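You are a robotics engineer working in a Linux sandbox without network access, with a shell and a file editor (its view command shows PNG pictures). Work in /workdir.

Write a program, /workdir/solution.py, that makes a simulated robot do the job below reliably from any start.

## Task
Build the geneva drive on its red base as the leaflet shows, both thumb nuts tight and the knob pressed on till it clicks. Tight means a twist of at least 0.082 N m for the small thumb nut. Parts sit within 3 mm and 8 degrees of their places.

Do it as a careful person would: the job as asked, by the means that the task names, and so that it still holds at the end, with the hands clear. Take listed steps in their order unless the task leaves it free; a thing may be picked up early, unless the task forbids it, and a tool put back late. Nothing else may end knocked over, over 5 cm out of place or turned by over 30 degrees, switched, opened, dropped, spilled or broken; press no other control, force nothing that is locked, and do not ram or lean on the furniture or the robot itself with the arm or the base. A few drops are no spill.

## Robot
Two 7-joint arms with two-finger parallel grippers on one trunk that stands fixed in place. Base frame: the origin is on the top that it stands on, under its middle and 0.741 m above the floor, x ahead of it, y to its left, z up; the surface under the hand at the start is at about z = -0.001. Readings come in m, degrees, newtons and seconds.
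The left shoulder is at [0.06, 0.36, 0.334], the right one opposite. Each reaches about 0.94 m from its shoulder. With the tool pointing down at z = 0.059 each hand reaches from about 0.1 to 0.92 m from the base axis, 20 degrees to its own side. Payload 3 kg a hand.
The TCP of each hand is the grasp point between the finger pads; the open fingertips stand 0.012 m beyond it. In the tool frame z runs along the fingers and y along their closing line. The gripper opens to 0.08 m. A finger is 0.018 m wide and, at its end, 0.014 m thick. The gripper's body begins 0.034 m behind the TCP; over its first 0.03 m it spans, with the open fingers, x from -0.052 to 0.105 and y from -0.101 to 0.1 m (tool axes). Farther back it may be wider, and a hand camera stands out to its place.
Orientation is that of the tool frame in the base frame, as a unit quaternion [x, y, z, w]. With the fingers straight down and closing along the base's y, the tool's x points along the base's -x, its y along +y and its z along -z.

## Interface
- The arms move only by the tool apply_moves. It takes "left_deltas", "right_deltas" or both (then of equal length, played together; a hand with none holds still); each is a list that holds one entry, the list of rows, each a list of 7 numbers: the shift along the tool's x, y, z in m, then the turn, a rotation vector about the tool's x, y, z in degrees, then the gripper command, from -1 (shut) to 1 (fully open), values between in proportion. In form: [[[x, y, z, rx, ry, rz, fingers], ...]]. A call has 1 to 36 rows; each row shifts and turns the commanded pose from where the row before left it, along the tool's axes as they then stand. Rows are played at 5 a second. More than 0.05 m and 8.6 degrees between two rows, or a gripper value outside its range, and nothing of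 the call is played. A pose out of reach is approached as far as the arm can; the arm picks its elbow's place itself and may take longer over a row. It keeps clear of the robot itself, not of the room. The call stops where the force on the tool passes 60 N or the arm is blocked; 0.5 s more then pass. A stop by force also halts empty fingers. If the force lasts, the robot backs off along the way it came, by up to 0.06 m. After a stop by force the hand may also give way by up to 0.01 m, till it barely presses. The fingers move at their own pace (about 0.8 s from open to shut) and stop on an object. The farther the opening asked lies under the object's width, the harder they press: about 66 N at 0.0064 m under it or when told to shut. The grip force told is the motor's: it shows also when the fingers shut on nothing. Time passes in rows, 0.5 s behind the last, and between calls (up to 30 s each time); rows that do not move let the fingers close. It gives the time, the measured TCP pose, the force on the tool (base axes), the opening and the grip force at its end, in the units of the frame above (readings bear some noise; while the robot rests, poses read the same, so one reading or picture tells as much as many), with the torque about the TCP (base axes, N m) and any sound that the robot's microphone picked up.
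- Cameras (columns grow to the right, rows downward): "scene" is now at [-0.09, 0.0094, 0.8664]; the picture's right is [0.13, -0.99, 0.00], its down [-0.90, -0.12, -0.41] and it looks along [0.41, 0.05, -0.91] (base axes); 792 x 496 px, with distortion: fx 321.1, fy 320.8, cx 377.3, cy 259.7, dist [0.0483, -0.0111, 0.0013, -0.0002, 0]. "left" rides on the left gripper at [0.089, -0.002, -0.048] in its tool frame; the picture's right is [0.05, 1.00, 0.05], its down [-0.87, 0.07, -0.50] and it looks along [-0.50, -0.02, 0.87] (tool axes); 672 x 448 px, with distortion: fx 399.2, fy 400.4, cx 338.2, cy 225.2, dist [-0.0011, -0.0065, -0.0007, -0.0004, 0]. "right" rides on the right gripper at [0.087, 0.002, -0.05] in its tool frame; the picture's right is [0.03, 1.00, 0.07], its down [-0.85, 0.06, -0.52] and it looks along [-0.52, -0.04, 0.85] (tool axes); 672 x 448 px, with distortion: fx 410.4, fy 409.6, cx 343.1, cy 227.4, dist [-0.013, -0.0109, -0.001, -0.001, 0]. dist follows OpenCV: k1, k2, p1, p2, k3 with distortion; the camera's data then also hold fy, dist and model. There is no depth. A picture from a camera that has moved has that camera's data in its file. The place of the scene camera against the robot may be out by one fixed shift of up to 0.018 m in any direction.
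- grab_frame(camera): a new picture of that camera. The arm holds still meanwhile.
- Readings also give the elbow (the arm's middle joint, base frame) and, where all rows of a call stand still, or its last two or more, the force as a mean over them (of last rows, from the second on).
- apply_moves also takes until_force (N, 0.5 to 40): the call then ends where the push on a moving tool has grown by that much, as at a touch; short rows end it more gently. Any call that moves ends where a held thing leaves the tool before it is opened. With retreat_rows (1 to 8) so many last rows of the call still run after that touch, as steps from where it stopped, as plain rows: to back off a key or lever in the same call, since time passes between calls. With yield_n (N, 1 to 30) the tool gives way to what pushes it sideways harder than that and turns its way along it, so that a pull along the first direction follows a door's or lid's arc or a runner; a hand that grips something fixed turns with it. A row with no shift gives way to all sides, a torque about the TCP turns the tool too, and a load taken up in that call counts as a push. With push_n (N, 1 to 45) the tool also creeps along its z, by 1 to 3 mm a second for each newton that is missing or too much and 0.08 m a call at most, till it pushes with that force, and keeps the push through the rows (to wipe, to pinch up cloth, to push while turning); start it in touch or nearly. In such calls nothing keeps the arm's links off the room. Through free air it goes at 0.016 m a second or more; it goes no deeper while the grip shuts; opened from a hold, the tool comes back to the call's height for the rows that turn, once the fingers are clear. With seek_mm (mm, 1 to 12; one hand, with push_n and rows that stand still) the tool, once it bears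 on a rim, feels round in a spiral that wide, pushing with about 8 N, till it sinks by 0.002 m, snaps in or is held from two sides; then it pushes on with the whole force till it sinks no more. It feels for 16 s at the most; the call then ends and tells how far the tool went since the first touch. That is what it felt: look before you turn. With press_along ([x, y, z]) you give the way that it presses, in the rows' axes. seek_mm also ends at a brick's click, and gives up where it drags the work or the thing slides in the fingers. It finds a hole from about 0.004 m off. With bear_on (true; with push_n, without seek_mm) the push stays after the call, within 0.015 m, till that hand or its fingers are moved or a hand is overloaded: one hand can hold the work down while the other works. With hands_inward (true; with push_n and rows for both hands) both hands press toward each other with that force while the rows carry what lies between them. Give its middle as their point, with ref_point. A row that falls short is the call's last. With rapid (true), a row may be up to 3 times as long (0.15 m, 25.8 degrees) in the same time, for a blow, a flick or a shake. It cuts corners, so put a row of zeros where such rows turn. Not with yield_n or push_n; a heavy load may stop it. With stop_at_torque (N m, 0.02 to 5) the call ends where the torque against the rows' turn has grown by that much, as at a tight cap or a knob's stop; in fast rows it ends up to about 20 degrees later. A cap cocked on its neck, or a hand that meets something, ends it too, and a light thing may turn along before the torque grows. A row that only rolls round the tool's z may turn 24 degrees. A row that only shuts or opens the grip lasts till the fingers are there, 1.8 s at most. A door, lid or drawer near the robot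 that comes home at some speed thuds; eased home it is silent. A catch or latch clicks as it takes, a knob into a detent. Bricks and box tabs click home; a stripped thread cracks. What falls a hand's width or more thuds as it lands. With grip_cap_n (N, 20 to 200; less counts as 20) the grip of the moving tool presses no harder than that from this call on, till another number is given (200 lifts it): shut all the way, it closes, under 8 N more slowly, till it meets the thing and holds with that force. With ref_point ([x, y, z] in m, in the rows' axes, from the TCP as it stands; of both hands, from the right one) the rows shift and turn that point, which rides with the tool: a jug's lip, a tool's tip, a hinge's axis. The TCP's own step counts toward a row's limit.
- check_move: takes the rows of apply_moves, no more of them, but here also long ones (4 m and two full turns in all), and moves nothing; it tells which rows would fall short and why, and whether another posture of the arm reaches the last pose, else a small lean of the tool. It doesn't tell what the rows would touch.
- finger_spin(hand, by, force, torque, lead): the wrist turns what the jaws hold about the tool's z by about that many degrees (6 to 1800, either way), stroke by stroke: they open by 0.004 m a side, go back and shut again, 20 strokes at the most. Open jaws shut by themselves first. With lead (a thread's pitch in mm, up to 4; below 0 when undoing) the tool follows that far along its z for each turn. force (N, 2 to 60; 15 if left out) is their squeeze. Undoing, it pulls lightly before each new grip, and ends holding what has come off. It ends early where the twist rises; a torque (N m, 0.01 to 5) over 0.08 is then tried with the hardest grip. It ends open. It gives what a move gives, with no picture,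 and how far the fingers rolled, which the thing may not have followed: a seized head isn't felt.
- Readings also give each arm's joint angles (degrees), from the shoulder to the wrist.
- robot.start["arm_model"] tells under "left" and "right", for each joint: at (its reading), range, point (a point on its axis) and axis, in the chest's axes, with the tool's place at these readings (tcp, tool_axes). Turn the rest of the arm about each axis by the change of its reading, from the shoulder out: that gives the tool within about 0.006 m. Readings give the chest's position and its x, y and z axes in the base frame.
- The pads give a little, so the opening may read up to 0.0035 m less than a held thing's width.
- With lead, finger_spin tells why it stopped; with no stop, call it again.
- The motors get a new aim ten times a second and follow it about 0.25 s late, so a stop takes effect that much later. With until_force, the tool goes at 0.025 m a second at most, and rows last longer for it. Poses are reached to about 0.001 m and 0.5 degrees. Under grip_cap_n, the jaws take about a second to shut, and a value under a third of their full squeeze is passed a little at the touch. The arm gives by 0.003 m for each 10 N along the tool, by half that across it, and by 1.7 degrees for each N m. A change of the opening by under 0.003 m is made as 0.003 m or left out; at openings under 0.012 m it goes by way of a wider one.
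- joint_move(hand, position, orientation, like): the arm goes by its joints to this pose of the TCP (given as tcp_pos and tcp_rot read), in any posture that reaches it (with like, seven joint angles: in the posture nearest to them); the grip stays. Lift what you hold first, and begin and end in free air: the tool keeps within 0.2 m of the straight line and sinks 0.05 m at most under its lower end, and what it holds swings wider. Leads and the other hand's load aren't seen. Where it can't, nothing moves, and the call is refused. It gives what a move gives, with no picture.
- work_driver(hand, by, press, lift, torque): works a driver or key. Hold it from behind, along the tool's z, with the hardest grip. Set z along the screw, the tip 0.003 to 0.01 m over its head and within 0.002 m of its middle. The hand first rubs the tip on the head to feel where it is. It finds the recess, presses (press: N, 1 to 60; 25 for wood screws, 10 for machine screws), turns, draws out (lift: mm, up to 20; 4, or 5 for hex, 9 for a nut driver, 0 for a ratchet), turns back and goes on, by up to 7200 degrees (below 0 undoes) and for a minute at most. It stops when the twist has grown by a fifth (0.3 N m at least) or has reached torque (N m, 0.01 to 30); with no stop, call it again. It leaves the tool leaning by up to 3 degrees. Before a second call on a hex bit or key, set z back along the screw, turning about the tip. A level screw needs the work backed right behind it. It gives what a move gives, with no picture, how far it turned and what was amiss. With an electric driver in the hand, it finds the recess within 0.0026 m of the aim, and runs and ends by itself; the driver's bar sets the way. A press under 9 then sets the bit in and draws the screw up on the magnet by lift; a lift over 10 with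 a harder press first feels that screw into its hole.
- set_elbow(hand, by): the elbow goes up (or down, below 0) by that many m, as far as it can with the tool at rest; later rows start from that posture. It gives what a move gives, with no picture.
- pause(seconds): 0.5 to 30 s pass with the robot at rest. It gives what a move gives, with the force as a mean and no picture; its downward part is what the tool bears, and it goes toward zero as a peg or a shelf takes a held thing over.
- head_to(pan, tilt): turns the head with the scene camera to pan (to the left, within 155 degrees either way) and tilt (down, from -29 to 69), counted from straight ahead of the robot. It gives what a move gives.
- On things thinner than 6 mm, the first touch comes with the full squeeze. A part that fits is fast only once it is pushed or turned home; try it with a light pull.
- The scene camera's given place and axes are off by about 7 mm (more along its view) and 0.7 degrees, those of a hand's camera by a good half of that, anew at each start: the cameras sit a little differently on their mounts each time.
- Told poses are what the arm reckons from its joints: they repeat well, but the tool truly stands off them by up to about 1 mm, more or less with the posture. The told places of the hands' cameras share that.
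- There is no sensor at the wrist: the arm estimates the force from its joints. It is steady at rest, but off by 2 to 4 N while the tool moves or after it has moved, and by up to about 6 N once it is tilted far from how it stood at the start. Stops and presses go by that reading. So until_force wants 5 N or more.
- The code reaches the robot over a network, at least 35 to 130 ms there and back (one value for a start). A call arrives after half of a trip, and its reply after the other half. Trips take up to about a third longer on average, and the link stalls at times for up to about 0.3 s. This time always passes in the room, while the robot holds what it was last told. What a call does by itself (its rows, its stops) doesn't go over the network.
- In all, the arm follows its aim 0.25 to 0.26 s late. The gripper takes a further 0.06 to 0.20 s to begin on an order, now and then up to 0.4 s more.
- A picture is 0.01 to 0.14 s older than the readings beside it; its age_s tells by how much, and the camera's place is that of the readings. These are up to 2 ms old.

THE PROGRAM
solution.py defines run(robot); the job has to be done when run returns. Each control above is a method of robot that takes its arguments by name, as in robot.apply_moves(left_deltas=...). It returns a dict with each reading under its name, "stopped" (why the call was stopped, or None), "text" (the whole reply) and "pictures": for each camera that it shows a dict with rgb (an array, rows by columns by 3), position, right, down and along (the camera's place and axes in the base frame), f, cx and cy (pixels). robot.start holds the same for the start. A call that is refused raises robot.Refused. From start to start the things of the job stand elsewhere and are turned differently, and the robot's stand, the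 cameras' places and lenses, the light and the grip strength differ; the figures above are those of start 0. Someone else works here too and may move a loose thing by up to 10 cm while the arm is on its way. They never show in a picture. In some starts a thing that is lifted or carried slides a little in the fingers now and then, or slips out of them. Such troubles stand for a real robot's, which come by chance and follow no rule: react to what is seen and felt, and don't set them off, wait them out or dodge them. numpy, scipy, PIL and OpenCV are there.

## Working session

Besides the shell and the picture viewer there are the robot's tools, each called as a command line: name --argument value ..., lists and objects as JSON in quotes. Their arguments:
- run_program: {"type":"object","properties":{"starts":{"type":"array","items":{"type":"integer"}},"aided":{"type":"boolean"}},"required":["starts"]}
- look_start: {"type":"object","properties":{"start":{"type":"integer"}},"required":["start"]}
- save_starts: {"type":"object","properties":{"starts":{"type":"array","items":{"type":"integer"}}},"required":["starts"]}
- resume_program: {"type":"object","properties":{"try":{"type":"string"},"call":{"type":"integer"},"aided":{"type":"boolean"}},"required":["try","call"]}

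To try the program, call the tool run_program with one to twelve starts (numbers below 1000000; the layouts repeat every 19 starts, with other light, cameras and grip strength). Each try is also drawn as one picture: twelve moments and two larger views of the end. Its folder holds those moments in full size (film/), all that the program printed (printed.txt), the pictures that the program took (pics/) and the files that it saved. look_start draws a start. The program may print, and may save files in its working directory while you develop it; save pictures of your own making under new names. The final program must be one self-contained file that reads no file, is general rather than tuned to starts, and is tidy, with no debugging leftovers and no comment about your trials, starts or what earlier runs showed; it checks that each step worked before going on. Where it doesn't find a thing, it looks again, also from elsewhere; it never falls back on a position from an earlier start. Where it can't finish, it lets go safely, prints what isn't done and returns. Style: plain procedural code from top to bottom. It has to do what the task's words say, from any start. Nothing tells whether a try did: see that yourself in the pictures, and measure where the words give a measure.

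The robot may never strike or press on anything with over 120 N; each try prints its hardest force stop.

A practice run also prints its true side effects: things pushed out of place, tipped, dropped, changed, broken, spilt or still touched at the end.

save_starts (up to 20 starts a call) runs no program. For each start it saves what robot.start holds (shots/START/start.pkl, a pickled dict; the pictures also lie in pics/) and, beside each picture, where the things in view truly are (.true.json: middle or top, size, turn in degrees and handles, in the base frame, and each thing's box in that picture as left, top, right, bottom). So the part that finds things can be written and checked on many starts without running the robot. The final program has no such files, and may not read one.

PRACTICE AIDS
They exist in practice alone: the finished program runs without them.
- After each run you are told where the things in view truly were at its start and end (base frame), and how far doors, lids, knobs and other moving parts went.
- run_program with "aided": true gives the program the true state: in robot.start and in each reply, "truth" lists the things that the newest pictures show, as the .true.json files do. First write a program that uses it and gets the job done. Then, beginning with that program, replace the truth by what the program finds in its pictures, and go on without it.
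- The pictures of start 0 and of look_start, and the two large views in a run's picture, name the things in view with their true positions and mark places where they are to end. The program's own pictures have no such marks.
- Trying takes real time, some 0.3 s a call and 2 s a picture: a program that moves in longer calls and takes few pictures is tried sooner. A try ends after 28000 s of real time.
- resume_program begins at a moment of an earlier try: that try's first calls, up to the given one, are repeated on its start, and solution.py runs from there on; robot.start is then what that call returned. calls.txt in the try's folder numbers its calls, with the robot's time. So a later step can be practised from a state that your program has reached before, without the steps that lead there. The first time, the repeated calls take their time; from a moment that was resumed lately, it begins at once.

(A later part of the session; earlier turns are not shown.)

```bash
cd /workdir && cat dev/mk.sh && wc -l src/*.py && cat src/00_head.py src/10_geom.py src/20_shapes.py
```

```text
#!/bin/bash
# mk.sh [dev]: joins the sources into solution.py
cd /workdir
python3 - "$@" <<'P'
import glob,sys
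s='\n\n'.join(open(f).read() for f in sorted(glob.glob('src/*.py')))
for f in sys.argv[1:]: s+=open(f'dev/{f}.py').read()
open('solution.py','w').write(s)
P
python3 -m py_compile solution.py && rm -rf __pycache__ && wc -l solution.py
   25 src/00_head.py
  122 src/10_geom.py
  149 src/20_shapes.py
  125 src/30_fit.py
   85 src/40_room.py
  349 src/50_arm.py
   83 src/60_calib.py
   57 src/62_model.py
  292 src/65_find.py
  201 src/70_grip.py
  225 src/80_build.py
   96 src/85_run.py
 1809 total
"""Builds the geneva drive on its red base, in the order of the leaflet.

Lengths are in metres and angles in degrees unless a name says otherwise.
A pose is a 4 x 4 matrix in the base frame.
"""
from types import SimpleNamespace

import cv2
import numpy as np
from scipy import ndimage
from scipy.spatial.transform import Rotation

HANDS = ('left', 'right')
UP = np.array([0.0, 0.0, 1.0])
MM = 0.001

world = SimpleNamespace()  # all that is known about this start; run() fills it


class Trouble(Exception):
    """A step did not work."""


class Slipped(Trouble):
    """The part that was held has left the fingers."""
# ---------------------------------------------------------------- poses and pictures

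def turn(axis, degrees):
    """Rotation matrix (or a stack of them) about the x, y or z axis (0, 1, 2)."""
    angle = np.radians(np.asarray(degrees, float))
    c, s = np.cos(angle), np.sin(angle)
    i, j = (axis + 1) % 3, (axis + 2) % 3
    R = np.zeros(angle.shape + (3, 3))
    R[..., axis, axis] = 1
    R[..., i, i], R[..., i, j], R[..., j, i], R[..., j, j] = c, -s, s, c
    return R


def pose(position=(0, 0, 0), R=np.eye(3)):
    T = np.eye(4)
    T[:3, :3], T[:3, 3] = R, position
    return T


def spin(degrees):
    return pose(R=turn(2, degrees))


def inverse(T):
    return pose(-T[:3, 3] @ T[:3, :3], T[:3, :3].T)


def shifted(T, by):
    return pose(by) @ T


def carried(T, points):
    return np.asarray(points) @ T[:3, :3].T + T[:3, 3]


def nudge(step):
    """Pose from a shift and a rotation vector in radians."""
    return pose(step[:3], cv2.Rodrigues(np.asarray(step[3:6], float))[0])


def rotation_vector(R):
    return Rotation.from_matrix(R).as_rotvec()


def length(v):
    return np.sqrt((np.asarray(v) ** 2).sum(-1))


def unit(v):
    return v / np.maximum(length(v), 1e-12)[..., None]


def angle_between(a, b):
    return np.degrees(np.arccos(np.clip(unit(a) @ unit(b), -1, 1)))


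def heading(v):
    return np.degrees(np.arctan2(v[1], v[0]))


def wrapped(degrees, period=360):
    return (degrees + period / 2) % period - period / 2


def make_view(picture):
    """A picture with its camera pose and its colours as logarithms, so that light cancels out."""
    U, _, V = np.linalg.svd(np.stack([picture[axis] for axis in ('right', 'down', 'along')], 1))
    told = pose(picture['position'], U @ V)
    rgb = picture['rgb'].astype(np.float32)
    return SimpleNamespace(
        told=told, pose=told, others=[], rgb=rgb, tone=np.log(cv2.GaussianBlur(rgb, (0, 0), 0.7) + 6),
        K=np.array([[picture['f'], 0, picture['cx']],
                    [0, picture.get('fy', picture['f']), picture['cy']], [0, 0, 1]]),
        dist=np.array(picture.get('dist', np.zeros(5)), float))


def project(view, points):
    """Pixels of points in the base frame."""
    q = (points - view.pose[:3, 3]) @ view.pose[:3, :3]
    depth = np.maximum(q[..., 2], 0.55 * np.hypot(q[..., 0], q[..., 1]) + 1e-9)
    x, y = q[..., 0] / depth, q[..., 1] / depth
    k1, k2, p1, p2, k3 = view.dist
    r = x * x + y * y
    stretch = 1 + r * (k1 + r * (k2 + r * k3))
    u = x * stretch + 2 * p1 * x * y + p2 * (r + 2 * x * x)
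    v = y * stretch + 2 * p2 * x * y + p1 * (r + 2 * y * y)
    return np.stack([u * view.K[0, 0] + view.K[0, 2], v * view.K[1, 1] + view.K[1, 2]], -1)


def on_level(view, pixels, z):
    """Where the rays through these pixels meet the height z."""
    flat = cv2.undistortPoints(np.array(pixels, float).reshape(-1, 1, 2), view.K, view.dist)[:, 0]
    rays = np.c_[flat, np.ones(len(flat))] @ view.pose[:3, :3].T
    return view.pose[:3, 3] + rays * ((z - view.pose[2, 3]) / np.minimum(rays[:, 2:], -0.01))


def in_picture(view, pixels, border=2):
    height, width = view.rgb.shape[:2]
    return ((pixels > border) & (pixels < [width - 1 - border, height - 1 - border])).all(-1)


def sample(image, pixels):
    """Values of an image at a 2-D array of pixels."""
    return cv2.remap(image, pixels.astype(np.float32), None, cv2.INTER_LINEAR,
                     borderMode=cv2.BORDER_REPLICATE)


def hue_of(tone):
    """Red over green and green over blue."""
    return tone[..., :2] - tone[..., 1:]


def level_grid(xs, ys, z):
    x, y = np.meshgrid(xs, ys, indexing='ij')
    return np.stack([x, y, np.full(x.shape, z)], -1)


def patches(mask, least):
    """The connected parts of a mask with at least so many cells, the largest first."""
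    labels, _ = ndimage.label(mask)
    sizes = np.bincount(labels.ravel())[1:]
    return [labels == i + 1 for i in np.argsort(-sizes) if sizes[i] >= least]
# ---------------------------------------------------------------- shapes of the things
# Drawings are in millimetres at the nominal size; the true size is measured at each start.

POST_X, TALL_POST, SHORT_POST = 34, 77.7, 66.7


def arc(x, y, radius, start=0, end=360):
    angles = np.radians(np.linspace(start, end, int(abs(end - start) / 7.5) + 2))
    points = np.c_[x + radius * np.cos(angles), y + radius * np.sin(angles)]
    return points[:-1] if end - start == 360 else points


def band_round(*circles):
    """Outline of a band stretched round circles, each (x, y, radius)."""
    return cv2.convexHull(np.float32(np.concatenate([arc(*circle) for circle in circles])))[:, 0].astype(float)


def plate(outline, low, high):
    """A solid as a stack of rings of corner points."""
    return np.array([np.c_[outline, np.full(len(outline), z)] for z in (low, high)])


def turned(x, y, *profile):
    """A round solid from (radius, height) pairs, from the bottom up."""
    return np.array([plate(arc(x, y, radius), z, z)[0] for radius, z in profile])


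def edges_of(rings, spacing, hollow):
    """Rows of point, direction, the two faces' normals and sharpness along a solid's edges."""
    onward = np.roll(rings, -1, 1)
    sides = unit(np.cross(onward[:-1] - rings[:-1], rings[1:] - rings[:-1])) * (-1 if hollow else 1)
    faces = np.concatenate([0 * sides[:1] - UP, sides, 0 * sides[:1] + UP])
    round_about, upward = (rings, onward, faces[:-1], faces[1:]), (rings[:-1], rings[1:], np.roll(sides, 1, 1), sides)
    rows = []
    for group in [round_about] if hollow else [round_about, upward]:
        start, end, one, other = (array.reshape(-1, 3) for array in group)
        reach = np.cumsum(length(end - start))
        marks = np.arange(spacing / 2, reach[-1], spacing)
        i = np.searchsorted(reach, marks)
        direction = unit(end - start)[i]
        rows.append(np.c_[end[i] - direction * (reach[i] - marks)[:, None], direction, one[i], other[i],
                          (one[i] * other[i]).sum(1) < 0.75])
    return np.concatenate(rows)


def thinned(points, spacing):
    return points[np.unique(np.rint(points / spacing) @ [1e6, 1e3, 1], return_index=True)[1]]


def make_shape(solids, holes, scale, spacing=1.5):
    """Edges, points on the skin and in the core, and a map of the lowest and highest z of solids with holes."""
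    edges = np.concatenate([edges_of(rings, spacing, False) for rings in solids]
                           + [edges_of(rings, spacing, True) for rings in holes])
    corners = np.concatenate([rings.reshape(-1, 3) for rings in solids])
    cell, origin = 0.5, corners.min(0)[:2] - 2
    size = np.ceil((corners.max(0)[:2] + 2 - origin) / cell).astype(int)
    low, high = np.full(size, np.inf), np.full(size, -np.inf)

    def within(ring):
        outline = np.int32(np.round((ring[:, :2] - origin)[:, ::-1] / cell * 16))
        return cv2.fillPoly(np.zeros(size, np.uint8), [outline], 1, shift=4) > 0

    for ring in (ring for rings in solids for ring in rings):
        cells = within(ring)
        low[cells], high[cells] = np.minimum(low[cells], ring[0, 2]), np.maximum(high[cells], ring[0, 2])
    for rings in holes:
        cells = within(rings[0])
        high[cells & (high <= rings[-1, 0, 2])] = rings[0, 0, 2]
        low[cells & (low >= rings[0, 0, 2])] = rings[-1, 0, 2]
    cells = np.argwhere(ndimage.binary_erosion(high > low, iterations=2)[::2, ::2]) * 2
    bottoms, tops = (np.c_[cells * cell + origin, z[cells[:, 0], cells[:, 1]]] for z in (low, high))
    k, middle = scale * MM, (corners.min(0) + corners.max(0)) / 2
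    return SimpleNamespace(
        skin=thinned(np.concatenate([edges[:, :3], tops]), 2 * spacing) * k,
        core=thinned(np.linspace(bottoms + UP, tops - UP, 9).reshape(-1, 3), 2.5 * spacing) * k,
        points=edges[:, :3] * k, directions=edges[:, 3:6], faces=edges[:, 6:12].reshape(-1, 2, 3),
        sharp=edges[:, 12] > 0, spacing=spacing * k, corners=corners * k, low=low * k, high=high * k,
        origin=origin * k, cell=cell * k, middle=middle * k, radius=length(corners - middle).max() * k)


def inside(shape, points):
    cells = np.clip(np.rint((points[..., :2] - shape.origin) / shape.cell).astype(int), 0, np.array(shape.low.shape) - 1)
    cells = cells[..., 0], cells[..., 1]
    return (points[..., 2] > shape.low[cells]) & (points[..., 2] < shape.high[cells])


def hidden_by(shape, points, eye):
    """Which points (in the shape's frame) the shape hides from an eye."""
    steps = np.cumsum(np.linspace(0.5, 3.5, 36))[:, None] * MM
    return inside(shape, points[:, None] + unit(eye - points)[:, None] * steps).any(1)


def seen_edges(shape, T, view, every=1):
    """Indices of the edge points that show as lines in a view."""
    eye = carried(inverse(T), view.pose[:3, 3])
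    facing = np.einsum('nij,nj->ni', shape.faces, eye - shape.points) > 0
    index = np.flatnonzero((facing[:, 0] != facing[:, 1]) | (facing[:, 0] & shape.sharp))[::every]
    lift = unit((shape.faces[index] * (0.6 + 0.4 * facing[index, :, None])).sum(1)) * 0.9 * MM
    return index[~hidden_by(shape, shape.points[index] + lift, eye)]


def bore(x, radius, low, high):
    return plate(arc(x, 0, radius), low, high)


def peg(x, radius, low, high):
    return turned(x, 0, (radius, low), (radius, high - 0.9), (radius - 0.9, high))


def rounded_plate(half_length, half_width, radius, thickness):
    return plate(band_round(*[(x * (half_length - radius), y * (half_width - radius), radius)
                              for x in (-1, 1) for y in (-1, 1)]), 0, thickness)


def bite(radius, cut):
    """The arc that a circle round the other post cuts out of a disc, and the half angle that it takes."""
    apart = 2 * POST_X
    taken, swept = (np.degrees(np.arccos((a * a + apart ** 2 - b * b) / (2 * a * apart)))
                    for a, b in ((radius, cut), (cut, radius)))
    return arc(apart, 0, cut, 180 + swept, 180 - swept), taken


def make_shapes(scale):
    hollow, taken = bite(37.1, 49.5)
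    cam = np.concatenate([hollow[1:-1], arc(0, 0, 37.1, taken, 360 - taken)])
    slot = np.concatenate([[[48, -5.3]], arc(19.7, 0, 5.3, 270, 90), [[48, 5.3]]]) @ turn(2, 45)[:2, :2].T
    quarter = np.concatenate([bite(48.3, 37.6)[0], slot])
    star = np.concatenate([quarter @ turn(2, angle)[:2, :2].T for angle in (0, 90, 180, 270)])
    posts = [turned(x, 0, (5, 14), (5, top - 11), (3.9, top - 8.6), (3.9, top - 2.5), (3, top))
             for x, top in ((-POST_X, TALL_POST), (POST_X, SHORT_POST))]
    label = plate(np.array([[28, -55], [88, -55], [88, -43], [28, -43]]), 14, 14.5)
    drawings = {
        'base': ([rounded_plate(100, 60, 12, 14), *posts, label], []),
        'posts': ([*posts, label], []),
        'board': ([rounded_plate(110, 100, 8, 12)], []),
        'short collar': ([bore(0, 11.9, 0, 12)], [bore(0, 5.2, 0, 12)]),
        'tall collar': ([bore(0, 10.9, 0, 23)], [bore(0, 5.2, 0, 23)]),
        'drive arm': ([plate(band_round((0, 0, 13), (48, 0, 8), (-22, 0, 8)), 0, 10), peg(-22, 3, 10, 40)],
                      [bore(0, 5.2, 0, 10), bore(48, 5.1, 1, 10)]),
        'drive pin': ([turned(0, 0, (3.9, 0), (5, 1.1), (5, 24), (3.9, 25.1))], []),
        'lock cam': ([plate(cam, 0, 10), bore(0, 13, 10, 21.8)], [bore(0, 5.2, 0, 21.8), bore(-22, 3.2, 0, 10)]),
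        'star wheel': ([plate(star, 0, 8), bore(0, 11.9, 8, 19.8)], [bore(0, 5.2, 0, 19.8)]),
        'crank': ([plate(band_round((0, 0, 12), (-42, 0, 9.5)), 0, 10), peg(-42, 3, 10, 20)],
                  [bore(0, 5.2, 0, 10), bore(-22, 3.2, 0, 10)]),
        'nut': ([bore(0, 8.7, 0, 5.1), bore(0, 12.75, 5.1, 16)], [bore(0, 4.4, 0, 16)]),
        'knob': ([bore(0, 8.6, 0, 10.3), turned(0, 0, (8, 10.3), (9, 16), (9.1, 26), (7.4, 28.8), (3, 30.4))],
                 [bore(0, 3.5, 0, 10)])}
    return {kind: make_shape(*drawing, scale, 2.5 if kind in ('base', 'board') else 1.2)
            for kind, drawing in drawings.items()}
```

```bash
cd /workdir && cat src/70_grip.py
```

```text
# ---------------------------------------------------------------- choosing a grip

FINGERTIP, APPROACH, SPIN_STROKE = 0.012, 0.03, 150
# Where the fingers hold each kind (mm): x of an upright axis, the width across it, the lowest and highest z
# of that band, and the z for the fingers' ends.
HOLDS = {'short collar': (0, 23.8, 0, 12, 3), 'tall collar': (0, 21.8, 0, 23, 12), 'drive arm': (0, 26, 0, 10, 2),
         'drive pin': (0, 10, 1, 24, 12), 'lock cam': (0, 26, 10, 21.8, 12), 'star wheel': (0, 23.8, 8, 19.8, 10.5),
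         'crank': (0, 24, 0, 10, 2), 'nut': (0, 25.6, 5, 16, 5.5), 'knob': (0, 18.2, 14, 26, 14)}
PEG_HOLDS = {'drive arm': (-22, 6, 10, 39, 20), 'crank': (-42, 6, 10, 19, 11.6)}
# How far a part may slide down its post by itself, because the post's top stops the palm.
SLIDES = {'short collar': 28, 'tall collar': 16, 'drive arm': 16}
TILTS = (0, 15, -15, 30, -30, 45, -45, -38, 58, -58, 72, -72, 90, -90)


def hand_boxes(opening, spare):
    """The gripper as boxes (least corner, greatest corner) in the tool frame, with spare room round the fingers."""
    half = opening / 2
    return np.array([
        [(-0.009 - spare, half, -0.01), (0.009 + spare, half + 0.014 + spare, FINGERTIP)],
        [(-0.011 - spare, half + 0.003, -0.034), (0.011 + spare, half + 0.027 + spare, -0.01)],
        [(-0.025, -0.105, -0.1), (0.025, 0.105, -0.033)],
        [(-0.054, -0.027, -0.1), (0.0, 0.027, -0.043)],
        [(0.0, -0.017, -0.1), (0.08, 0.017, -0.056)]])


def hand_is_clear(hand, T, opening, spare, points):
    """Whether the gripper at T keeps off the table and off these points."""
    boxes, camera = hand_boxes(opening, spare), (world.mount[hand] @ world.mount_error[hand])[:3, 3] + [0.003, 0, -0.008]
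    upward = np.r_[T[2, 0], -abs(T[2, 1]), T[2, 2]]
    if T[2, 3] - world.table + min((boxes * upward).min(1).sum(1).min(), camera @ T[2, :3] - 0.022) < 0.0012:
        return False
    local = carried(inverse(T), points)
    local = local[local[:, 2] < FINGERTIP + 0.002]
    if (length(local - camera) < 0.024).any():
        return False
    local[:, 1] = np.abs(local[:, 1])
    return (np.maximum(boxes[:, None, 0] - local, local - boxes[:, None, 1]).max(2) > 0.0012).all()


def obstacles(apart_from=None):
    """Points on the loose parts, the model, the boards, the leaflet and the plates that the robot stands on."""
    plates = level_grid(np.arange(-0.1, 0.17, 0.005), np.arange(-0.47, 0.47, 0.005), 0.0).reshape(-1, 3)
    things = fixed_things() + [(part.shape, part.pose) for part in world.loose if part is not apart_from]
    sheet = level_grid(np.linspace(0, 0.5, 20), np.linspace(-1, 1, 50), 0).reshape(-1, 3)[:, [0, 1, 0]]
    sheet = carried(world.leaflet, sheet * [LEAFLET_LEAN, LEAFLET_HALF_WIDTH, LEAFLET_HEIGHT])
    return np.concatenate([plates[footing_gap(plates) < 0.003], sheet] + [carried(T, shape.skin) for shape, T in things])


def grips_across(hold, tilts):
    """Grips that close across a hold's axis, with the tool at these tilts against it."""
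    x, width, low, high, ends = sized(hold)
    band = np.arange(low, high, MM / 2)[:, None] * UP
    grips = []
    for tilt in tilts:
        for back in np.arange(0, 9, 2) - 6 * np.sin(np.radians(tilt)) ** 2:
            tool = pose(ends * UP, pointing_down(0, tilt)) @ pose(-(FINGERTIP + back * MM) * UP)
            across, _, along = carried(inverse(tool), band).T
            depth = FINGERTIP - along[np.abs(across) < 0.009]
            contact = (depth > 0).sum() / 2
            if contact >= 3.5 and depth.max() > 0.0025:
                grips.append(SimpleNamespace(axis=pose([x, 0, 0]), tool=tool, width=width,
                                             cost=abs(tilt) / 12 + 0.5 * max(0, 8 - contact) + 0.1 * back + 0.6))
    return grips


def grips_for_moving(part):
    """All grips that carry a part: also by its peg, by one end or from end to end."""
    grips = grips_across(HOLDS[part.kind], TILTS)
    if part.kind in PEG_HOLDS:
        grips += grips_across(PEG_HOLDS[part.kind], TILTS)
    elif not LOOKS[part.kind][3]:
        width, height = HOLDS[part.kind][1], 2 * part.shape.middle[2] / sized(1)
        if part.kind != 'nut':
            for z in (-3.5, 2, height - 2, height + 2):
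                grips += grips_across((0, width, 0, HOLDS[part.kind][3], z), (58, -58, 72, -72, 90, -90))
        grips += [SimpleNamespace(axis=np.eye(4), width=sized(height), cost=8 - 400 * depth + 500 * abs(aside),
                                  tool=pose(part.shape.middle, turn(1, 90) @ turn(2, side)) @ pose([aside, 0, depth - FINGERTIP]))
                  for side in (90, -90) for aside in (0, 0.0035, -0.0035, 0.007, -0.007)
                  for depth in np.arange(sized(width) / 2 - 0.002, 0.0015, -0.0025)]
    return grips


def way_down(hand, T, above, near, roll=0):
    """The posture at a pose above from which the tool gets down to T, and its cost; or (None, inf)."""
    low, cost = best_posture(hand, T, near, pull=0.003, roll=roll)
    if low is None:
        return None, np.inf
    high, _ = best_posture(hand, above, low, pull=0.2)
    if high is None or np.abs(high - low).max() > 50:
        return None, np.inf
    return high, cost


def picks(hand, part, grip, points):
    """The ways to take a part with a grip, turned to any side round its axis; the best first."""
    is_round = not LOOKS[part.kind][3]
    by_the_sides = part.kind in PEG_HOLDS and not grip.axis[0, 3]
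    ends = [part.pose]
    if part.kind in ('short collar', 'tall collar', 'drive pin'):
        ends.append(part.pose @ pose(2 * part.shape.middle, turn(0, 180)))
    found = []
    for T in ends:
        for yaw in (0, 180) if by_the_sides else heading(T[2, :3]) + np.arange(0, 360, 15):
            tool = T @ grip.axis @ spin(yaw) @ grip.tool
            if tool[2, 2] > -0.55 or abs(tool[2, 1]) > 0.6:
                continue
            for squeeze, (wider, spare) in enumerate(((0.012, 0.003), (0.007, 0.002), (0.005, 0.0005))):
                opening = max(grip.width + wider, 0.0125)
                if hand_is_clear(hand, tool, opening, spare, points):
                    above = clear_above(tool @ pose(-APPROACH * UP), load_of(hand))
                    posture, cost = way_down(hand, tool, above, joints_of(hand))
                    if posture is not None:
                        found.append(SimpleNamespace(
                            hand=hand, kind=part.kind, shape=part.shape, width=grip.width, opening=opening, tool=tool,
                            pose=inverse(tool) @ T @ spin(yaw * is_round), posture=posture,
                            cost=grip.cost + cost + squeeze ** 2 + 4 * abs(tool[2, 1])))
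                    break
    return sorted(found, key=lambda pick: pick.cost)


def placings(pick, goals, points):
    """The ways to bring a part that is taken like this to each of the goals; the best first."""
    load = carried(pick.pose, pick.shape.corners[::6])
    found = []
    for goal in goals:
        tool = goal.pose @ inverse(pick.pose)
        near = points[length(points - tool[:3, 3]) < 0.17]
        for short in np.arange(0, goal.slide + MM, 0.002):
            if hand_is_clear(pick.hand, shifted(tool, short * UP), pick.width + 0.007, 0.0015, near):
                above = clear_above(shifted(tool, goal.depth * UP), load)
                posture, cost = way_down(pick.hand, shifted(tool, short * UP), above, pick.posture, goal.roll)
                if posture is not None:
                    found.append(SimpleNamespace(goal=goal, posture=posture, cost=cost + goal.cost + 60 * short))
                break
    return sorted(found, key=lambda placing: placing.cost)


def plan_move(part, grips, goals, others):
    """The best pick and placing that bring a part to one of the goals, clear of other things' points; or None."""
    around = np.concatenate([others[length(others - part.middle) < 0.2], carried(part.pose, part.shape.skin)])
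    best, least = None, np.inf
    for grip in sorted(grips, key=lambda grip: grip.cost):
        if grip.cost + 2.5 > least:
            break
        for hand in HANDS:
            for pick in picks(hand, part, grip, around)[:24 if LOOKS[part.kind][3] else 1]:
                if pick.cost + 0.8 < least:
                    for placing in placings(pick, goals, others)[:1]:
                        if pick.cost + placing.cost < least:
                            best, least = (pick, placing), pick.cost + placing.cost
    return best


def seat_goals(step):
    """A step's seat in each of the turns in which its part fits there."""
    T = seat_of(step, world.base, world.drive)
    return [SimpleNamespace(pose=T @ spin(yaw), yaw=yaw, rest=None, depth=sized(step.entry - step.seat[2]), cost=0,
                            slide=sized(SLIDES.get(step.kind, 0)), roll=SPIN_STROKE * (step.kind == 'nut'))
            for yaw in range(0, 360, LOOKS[step.kind][3] or 15)]


def resting_goals(shape, tilts):
    """Free places on the boards at which to let a part go with its axis at these tilts, and how it then rests."""
    things = model_things(world.base, world.drive) + [(part.shape, part.pose) for part in world.loose]
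    taken = np.concatenate([carried(T, other.skin[::8]) for other, T in things])

    def on_spot(spot, yaw, tilt):
        return pose(spot - (shape.corners @ turn(1, tilt)[2]).min() * UP, turn(2, yaw) @ turn(1, tilt))

    goals = []
    for board, size in slabs()[:-1]:
        steps = np.linspace(-1, 1, 7) * min(0.06, size[1] - shape.radius)
        spots = carried(board, level_grid(steps, steps, size[2]).reshape(-1, 3))
        free = length((spots[:, None] - taken)[..., :2]).min(1) - shape.radius
        ease = 2 * np.minimum(free, 0.05) + np.minimum(room_gap(spots), 0.18) + np.minimum(pedestal_gap(spots), 0.25)
        best = np.argmax(ease + (free > 0.01))
        goals += [SimpleNamespace(pose=on_spot(spots[best], yaw, tilt), depth=0, slide=0, roll=0,
                                  rest=on_spot(spots[best], yaw, tilt - wrapped(tilt, 90)),
                                  cost=abs(wrapped(tilt, 90)) / 6 + 10 * (0.53 - ease[best]))
                  for tilt in tilts for yaw in range(0, 360, 30) if free[best] > 0.01]
    return goals


def plan_step(part, step, others, regrips=2):
    """The pick and placing that mount a part or, failing that, lay it down so that it can be mounted. Else None."""
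    upright = [tilt for tilt in TILTS if abs(tilt) <= (0 if part.kind == 'nut' else 60)]
    plan = plan_move(part, grips_across(HOLDS[part.kind], upright), seat_goals(step), others)
    if plan:
        return plan
    is_round = not LOOKS[part.kind][3]
    for more, tilts in enumerate([(0, 15, -15), (90, -90)][:min(regrips, 1 + is_round)]):
        goals = resting_goals(part.shape, tilts)
        while goals:
            plan = plan_move(part, grips_for_moving(part), goals, others)
            if plan is None:
                break
            rest = plan[1].goal.rest
            if plan_step(noted(part.kind, rest), step, others, more):
                return plan
            goals = [goal for goal in goals if np.abs(goal.rest - rest)[:, 2 * is_round:].max() > 0.02]
    return None
```

```bash
cd /workdir && cat src/80_build.py src/85_run.py
```

```text
# ---------------------------------------------------------------- taking, carrying and letting go

NUT_TORQUE, NUT_PITCH = 0.2, 1.25  # N m, mm


def take(part, pick):
    """Grips a part, after a last look at it from the hand that takes it, and lifts it."""
    hand, back = pick.hand, pose(-APPROACH * UP)
    go_to(hand, pick.posture)
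    set_fingers(hand, pick.opening)
    if not go_straight(hand, pick.tool @ back, until_force=12):
        raise Trouble(f'the hand met something on its way to the {part.kind}')
    view = look(hand)
    view.others = fixed_things()
    T = refine(part.shape, part.pose, [view], freedom(0.0015, 0.0003, 0.3, 2), (8, 6, 4, 3, 2))
    if agreement(part.shape, T, [view]) < 0.2:
        raise Trouble(f'the {part.kind} is no longer where it was')
    tool = T @ inverse(part.pose) @ pick.tool
    go_straight(hand, tool @ back)
    go_straight(hand, tool, step=0.004, until_force=10)
    off = carried(inverse(tool_of(hand)), tool[:3, 3])
    if length(off) > 0.003:
        world.failed_postures[hand].append(joints_of(hand))
        raise Trouble(f'the fingers do not get round the {part.kind}')
    set_fingers(hand, 0)
    if abs(gap_of(hand) - pick.width) > 0.003:
        set_fingers(hand, pick.opening)
        raise Trouble(f'the fingers did not catch the {part.kind}')
    pick.pose = shifted(pick.pose, off * [1, 0, 1])
    world.held = pick
    forget(part)
    rise(hand)


def sight_held(view):
    """Measures how the part sits in the fingers; it may have slid down or swung in them."""
    held = world.held
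    level = unit(np.cross(view.tool[:3, 1], UP))
    pads = pose(carried(view.tool, 0.006 * UP), np.stack([level, view.tool[:3, 1], np.cross(level, view.tool[:3, 1])], 1))
    T = view.tool @ held.pose
    still = refine(held.shape, T, [view], (0.0007, 0.0005, 0.0004, 0.005, 0.01, 0.04), frame=pads)
    lever = abs(carried(inverse(pads) @ T, held.shape.middle)[0])
    sway = min(1 + 2000 * lever, 10)
    starts = [shifted(pads @ pose(R=turn(1, swing)) @ inverse(pads) @ T, -sag * UP)
              for swing in (0, -sway, sway) for sag in (0, 0.004)]
    spreads = (0.001, 0.0005, 0.003, 0.01, 0.01 * sway, 0.06)
    fits = [refine(held.shape, start, [view], spreads, (14, 10, 7, 5, 3, 2, 2), pads) for start in starts]
    slid = max(fits, key=lambda fit: agreement(held.shape, fit, [view]))
    shares = [agreement(held.shape, fit, [view]) for fit in (still, slid)]
    held.pose = inverse(view.tool) @ (slid if shares[1] > 1.2 * shares[0] + 0.04 else still)
    return max(shares) > 0.15


def tool_for(T):
    """The tool pose that brings the held part to T."""
    return T @ inverse(world.held.pose)


def height_over(T):
    return tool_of(world.held.hand)[2, 3] - tool_for(T)[2, 3]


def let_go():
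    held, world.held = world.held, None
    set_fingers(held.hand, max(held.width + 0.007, 0.0125))
    rise(held.hand)


def set_down(placing):
    """Lays the held part down at a free place."""
    held, goal = world.held, placing.goal
    go_to(held.hand, placing.posture)
    sight_held(look(held.hand))
    go_straight(held.hand, shifted(tool_for(goal.pose), 0.015 * UP), until_force=12)
    go_straight(held.hand, shifted(tool_for(goal.pose), -0.0015 * UP), step=0.002, until_force=7)
    let_go()
    world.loose.append(noted(held.kind, goal.rest))


def put_aside():
    """Lays down what is held: at a free place or else back where it was."""
    held = world.held
    found = placings(held, resting_goals(held.shape, (0, 15, -15)), obstacles())
    if not found and not LOOKS[held.kind][3]:
        found = placings(held, resting_goals(held.shape, (90, -90)), obstacles())
    before = held.tool @ held.pose
    set_down(found[0] if found else SimpleNamespace(posture=held.posture, goal=SimpleNamespace(pose=before, rest=before)))


# ---------------------------------------------------------------- mounting a part

def line_up(step, goal):
    """Holds the part just over what it goes on and gives its seat as the same picture shows it."""
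    held = world.held
    seat = seat_of(step, world.base, world.drive) @ spin(goal.yaw)
    if not go_straight(held.hand, shifted(tool_for(seat), (goal.depth + 0.012) * UP), until_force=12):
        raise Trouble(f'the {held.kind} met something on its way to its place')
    view = look(held.hand)
    if not sight_held(view):
        raise Trouble(f'the {held.kind} is not seen in the fingers')
    base = sight_model(view, [(held.shape, view.tool @ held.pose)])
    seat = seat_of(step, base, world.drive) @ spin(goal.yaw)
    if step.kind in HOSTS:
        host = seat_of(HOSTS[step.kind], base, world.drive)
        seen = refine(world.shapes[HOSTS[step.kind].kind], host, [view], freedom(0.0005, 0.0002, swing=1))
        seat[:3, 3] = carried(seen @ inverse(host), seat[:3, 3])
    go_straight(held.hand, shifted(tool_for(seat), (goal.depth + 0.004) * UP), step=0.002, until_force=12)
    return seat


def press(force, **options):
    """Pushes the held part straight down."""
    hand = world.held.hand
    play(hand, np.zeros((10, 6)), push_n=force, press_along=(-tool_of(hand)[2, :3]).tolist(), **options)
    world.aim[hand] = tool_of(hand)


def lift_by(height):
    hand = world.held.hand
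    go_straight(hand, shifted(world.aim[hand], height * UP), step=0.004)


def lower(goal, seat):
    """Lowers the held part onto its seat. It feels for the hole on a rim and tries small turns on a dowel or cam."""
    held, points = world.held, obstacles()
    short = next((short for short in np.arange(0, goal.slide, MM) if hand_is_clear(
        held.hand, shifted(tool_for(seat), short * UP), held.width + 0.007, 0, points)), goal.slide)
    for twist, force in ((0, 7), (0, 15), (1, 11), (-1, 11), (2, 11), (-2, 11), (3, 11), (-3, 11)):
        turned_seat = seat @ spin(twist)
        if twist:
            lift_by(0.003)
            go_straight(held.hand, shifted(tool_for(turned_seat), height_over(seat) * UP))
        go_straight(held.hand, shifted(tool_for(turned_seat), (short or -0.002) * UP),
                    step=0.001 if held.kind in HOSTS else 0.002, until_force=force)
        if height_over(seat) > max(goal.depth - 0.005, short + 0.0015):
            press(8, seek_mm=2 if held.kind in HOSTS else 4)
            if height_over(seat) > goal.depth - 0.005:
                return False
            seat = shifted(seat, (tool_of(held.hand) - tool_for(turned_seat))[:3, 3] * [1, 1, 0])
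        if height_over(seat) < short + 0.002:
            return True
    return False


def click_home():
    """Presses the knob harder and harder till it clicks."""
    for force in (12, 18, 25, 33, 44):
        if not world.heard:
            press(force)
    if not world.heard:
        raise Trouble('the knob did not click')


def straighten(step):
    """Turns the drive, by the held part, to where the leaflet shows it."""
    hand, axle = world.held.hand, world.base @ pose(sized([-POST_X, 0, 0]))
    part = inverse(axle) @ world.aim[hand] @ world.held.pose
    off = wrapped(heading(part[:, 3 if step.kind in HOSTS else 0]) - 90, 180)
    if abs(off) > 1:
        go_straight(hand, axle @ spin(-off) @ inverse(axle) @ world.aim[hand], step=0.001, until_force=15)
    world.drive = 0.0 if abs(off) > 1 else off


def screw_on(goal, seat):
    """Sets the held nut on its post and spins it down till it is tight."""
    held = world.held
    if angle_between(held.pose[:3, 2], -UP) > 4 or length(held.pose[:2, 3]) > 0.002:
        raise Trouble('the nut sits askew in the fingers')
    go_straight(held.hand, tool_for(seat), step=0.001, until_force=6)
    if height_over(seat) > goal.depth + 0.004:
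        raise Trouble('the nut does not find its post')
    world.held = None
    for _ in range(4):
        reply = command('finger_spin', hand=held.hand, by=1800, force=15, torque=NUT_TORQUE, lead=NUT_PITCH)
        world.aim[held.hand], world.opening[held.hand] = tool_of(held.hand), gap_of(held.hand)
        if reply['stopped'] or tool_of(held.hand)[2, 3] < (seat @ inverse(held.pose))[2, 3] - 0.002:
            break
    rise(held.hand)
    if 'torque asked for' not in reply['text']:
        world.last_seen = seat[:3, 3]
        raise Trouble('the nut did not come tight')


def shows_seated(step, view):
    seat = seat_of(step, sight_model(view), world.drive)
    shape = world.shapes[step.kind]
    T = refine(shape, seat, [view], freedom(0.0004, 0.002, 1, 3), (8, 6, 4, 3, 2))
    return agreement(shape, T, [view]) > 0.2 and length((T - seat)[:3, 3]) < 0.0028


def confirm(step, hand):
    """Checks in pictures that a step's part is on its seat, and counts it as built."""
    world.built.append(step)
    middle = carried(seat_of(step, world.base, world.drive), world.shapes[step.kind].middle)
    view = look(hand)
    for _ in range(3):
        if view and shows_seated(step, view):
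            return
        view = view_of(middle, 0.19, (-10, 5, 20), unlike=view)
    world.built.pop()
    world.last_seen = middle
    raise Trouble(f'the {step.kind} is not seen on its seat')


def mount(step, placing):
    """Brings the held part onto its seat and lets it go."""
    hand, goal = world.held.hand, placing.goal
    go_to(hand, placing.posture)
    world.heard = False
    if step.kind == 'nut':
        screw_on(goal, line_up(step, goal))
    else:
        for _ in range(3):
            seat = line_up(step, goal)
            if lower(goal, seat):
                break
            lift_by(goal.depth + 0.008 - height_over(seat))
        else:
            raise Trouble(f'the {step.kind} does not go onto its seat')
        if step.kind == 'knob':
            click_home()
        if step.driven:
            straighten(step)
        let_go()
    confirm(step, hand)
# ---------------------------------------------------------------- the job

def begin(robot):
    """Sets up what is known before anything has moved."""
    vars(world).clear()
    world.robot, world.reading, world.random = robot, robot.start, np.random.default_rng(0)
    world.table, world.drive, world.built, world.loose = 0.0, 0.0, [], []
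    world.held, world.last_seen, world.base_lost, world.heard = None, None, False, False
    world.base = pose()
    world.aim = {hand: tool_of(hand) for hand in HANDS}
    world.opening = {hand: gap_of(hand) for hand in HANDS}
    world.mount = {hand: inverse(tool_of(hand)) @ make_view(robot.start['pictures'][hand]).told for hand in HANDS}
    world.mount_error = {hand: np.eye(4) for hand in HANDS}
    world.failed_postures = {hand: [] for hand in HANDS}
    read_room(make_view(robot.start['pictures']['scene']))
    world.parked = {hand: parking_postures(hand)[0] for hand in HANDS}


def get_bearings():
    """Takes the arms out of the scene camera's view, finds the room and the base, and looks over both boards."""
    for pan in (None, 0, 15, -15):
        try:
            for hand in HANDS:
                park(hand)
            if pan is not None:
                command('head_to', pan=pan, tilt=64)
            if not read_room(make_view(world.robot.grab_frame(camera='scene')['pictures']['scene'])):
                raise Trouble('the scene camera does not show the base, both boards and the leaflet')
            rough = world.base[:3, 3]
            measure_base()
            break
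        except Trouble as trouble:
            print(trouble)
    else:
        raise Trouble('the work is not found')
    correction = world.base[:3, 3] - rough
    world.leaflet = shifted(world.leaflet, correction) @ pose([-0.008, 0, 0])
    world.walls = [(normal, distance + min(0, normal @ correction)) for normal, distance in world.walls]
    world.boards = [shifted(board, correction) for board in world.boards]
    for board in sorted(world.boards, key=lambda board: board[1, 3]):
        survey(board[:3, 3])


def recover():
    """Gets the hands clear and empty, and finds the base again if it has moved."""
    for hand in HANDS:
        rise(hand)
    if world.held:
        put_aside()
    if world.base_lost:
        find_base(world.random.choice(HANDS), world.scale)
        world.base_lost = False


def do_step(step):
    """Mounts one part. If it cannot be mounted as it lies, it is first laid down in a better way."""
    for _ in range(10):
        try:
            recover()
            part = locate(step.kind)
            if part is None:
                print(f'the {step.kind} is not found')
                break
            plan = plan_step(part, step, obstacles(part))
            if plan is None:
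                raise Trouble(f'no hand can take the {step.kind} as it lies')
            pick, placing = plan
            take(part, pick)
            if placing.goal.rest is None:
                mount(step, placing)
                print(f'The {step.kind} is in place.')
                return
            set_down(placing)
        except Trouble as trouble:
            print(trouble)
    raise Trouble(f'the {step.kind} could not be mounted')


def run(robot):
    begin(robot)
    try:
        get_bearings()
        for step in STEPS:
            do_step(step)
        print('The geneva drive is built.')
    except Trouble as trouble:
        print(f'Stopped: {trouble}. Not mounted:', ', '.join(step.kind for step in STEPS[len(world.built):]))
    for _ in range(3):
        try:
            world.base_lost = False
            recover()
            for hand in HANDS:
                park(hand)
            return
        except Trouble as trouble:
            print(trouble)
```

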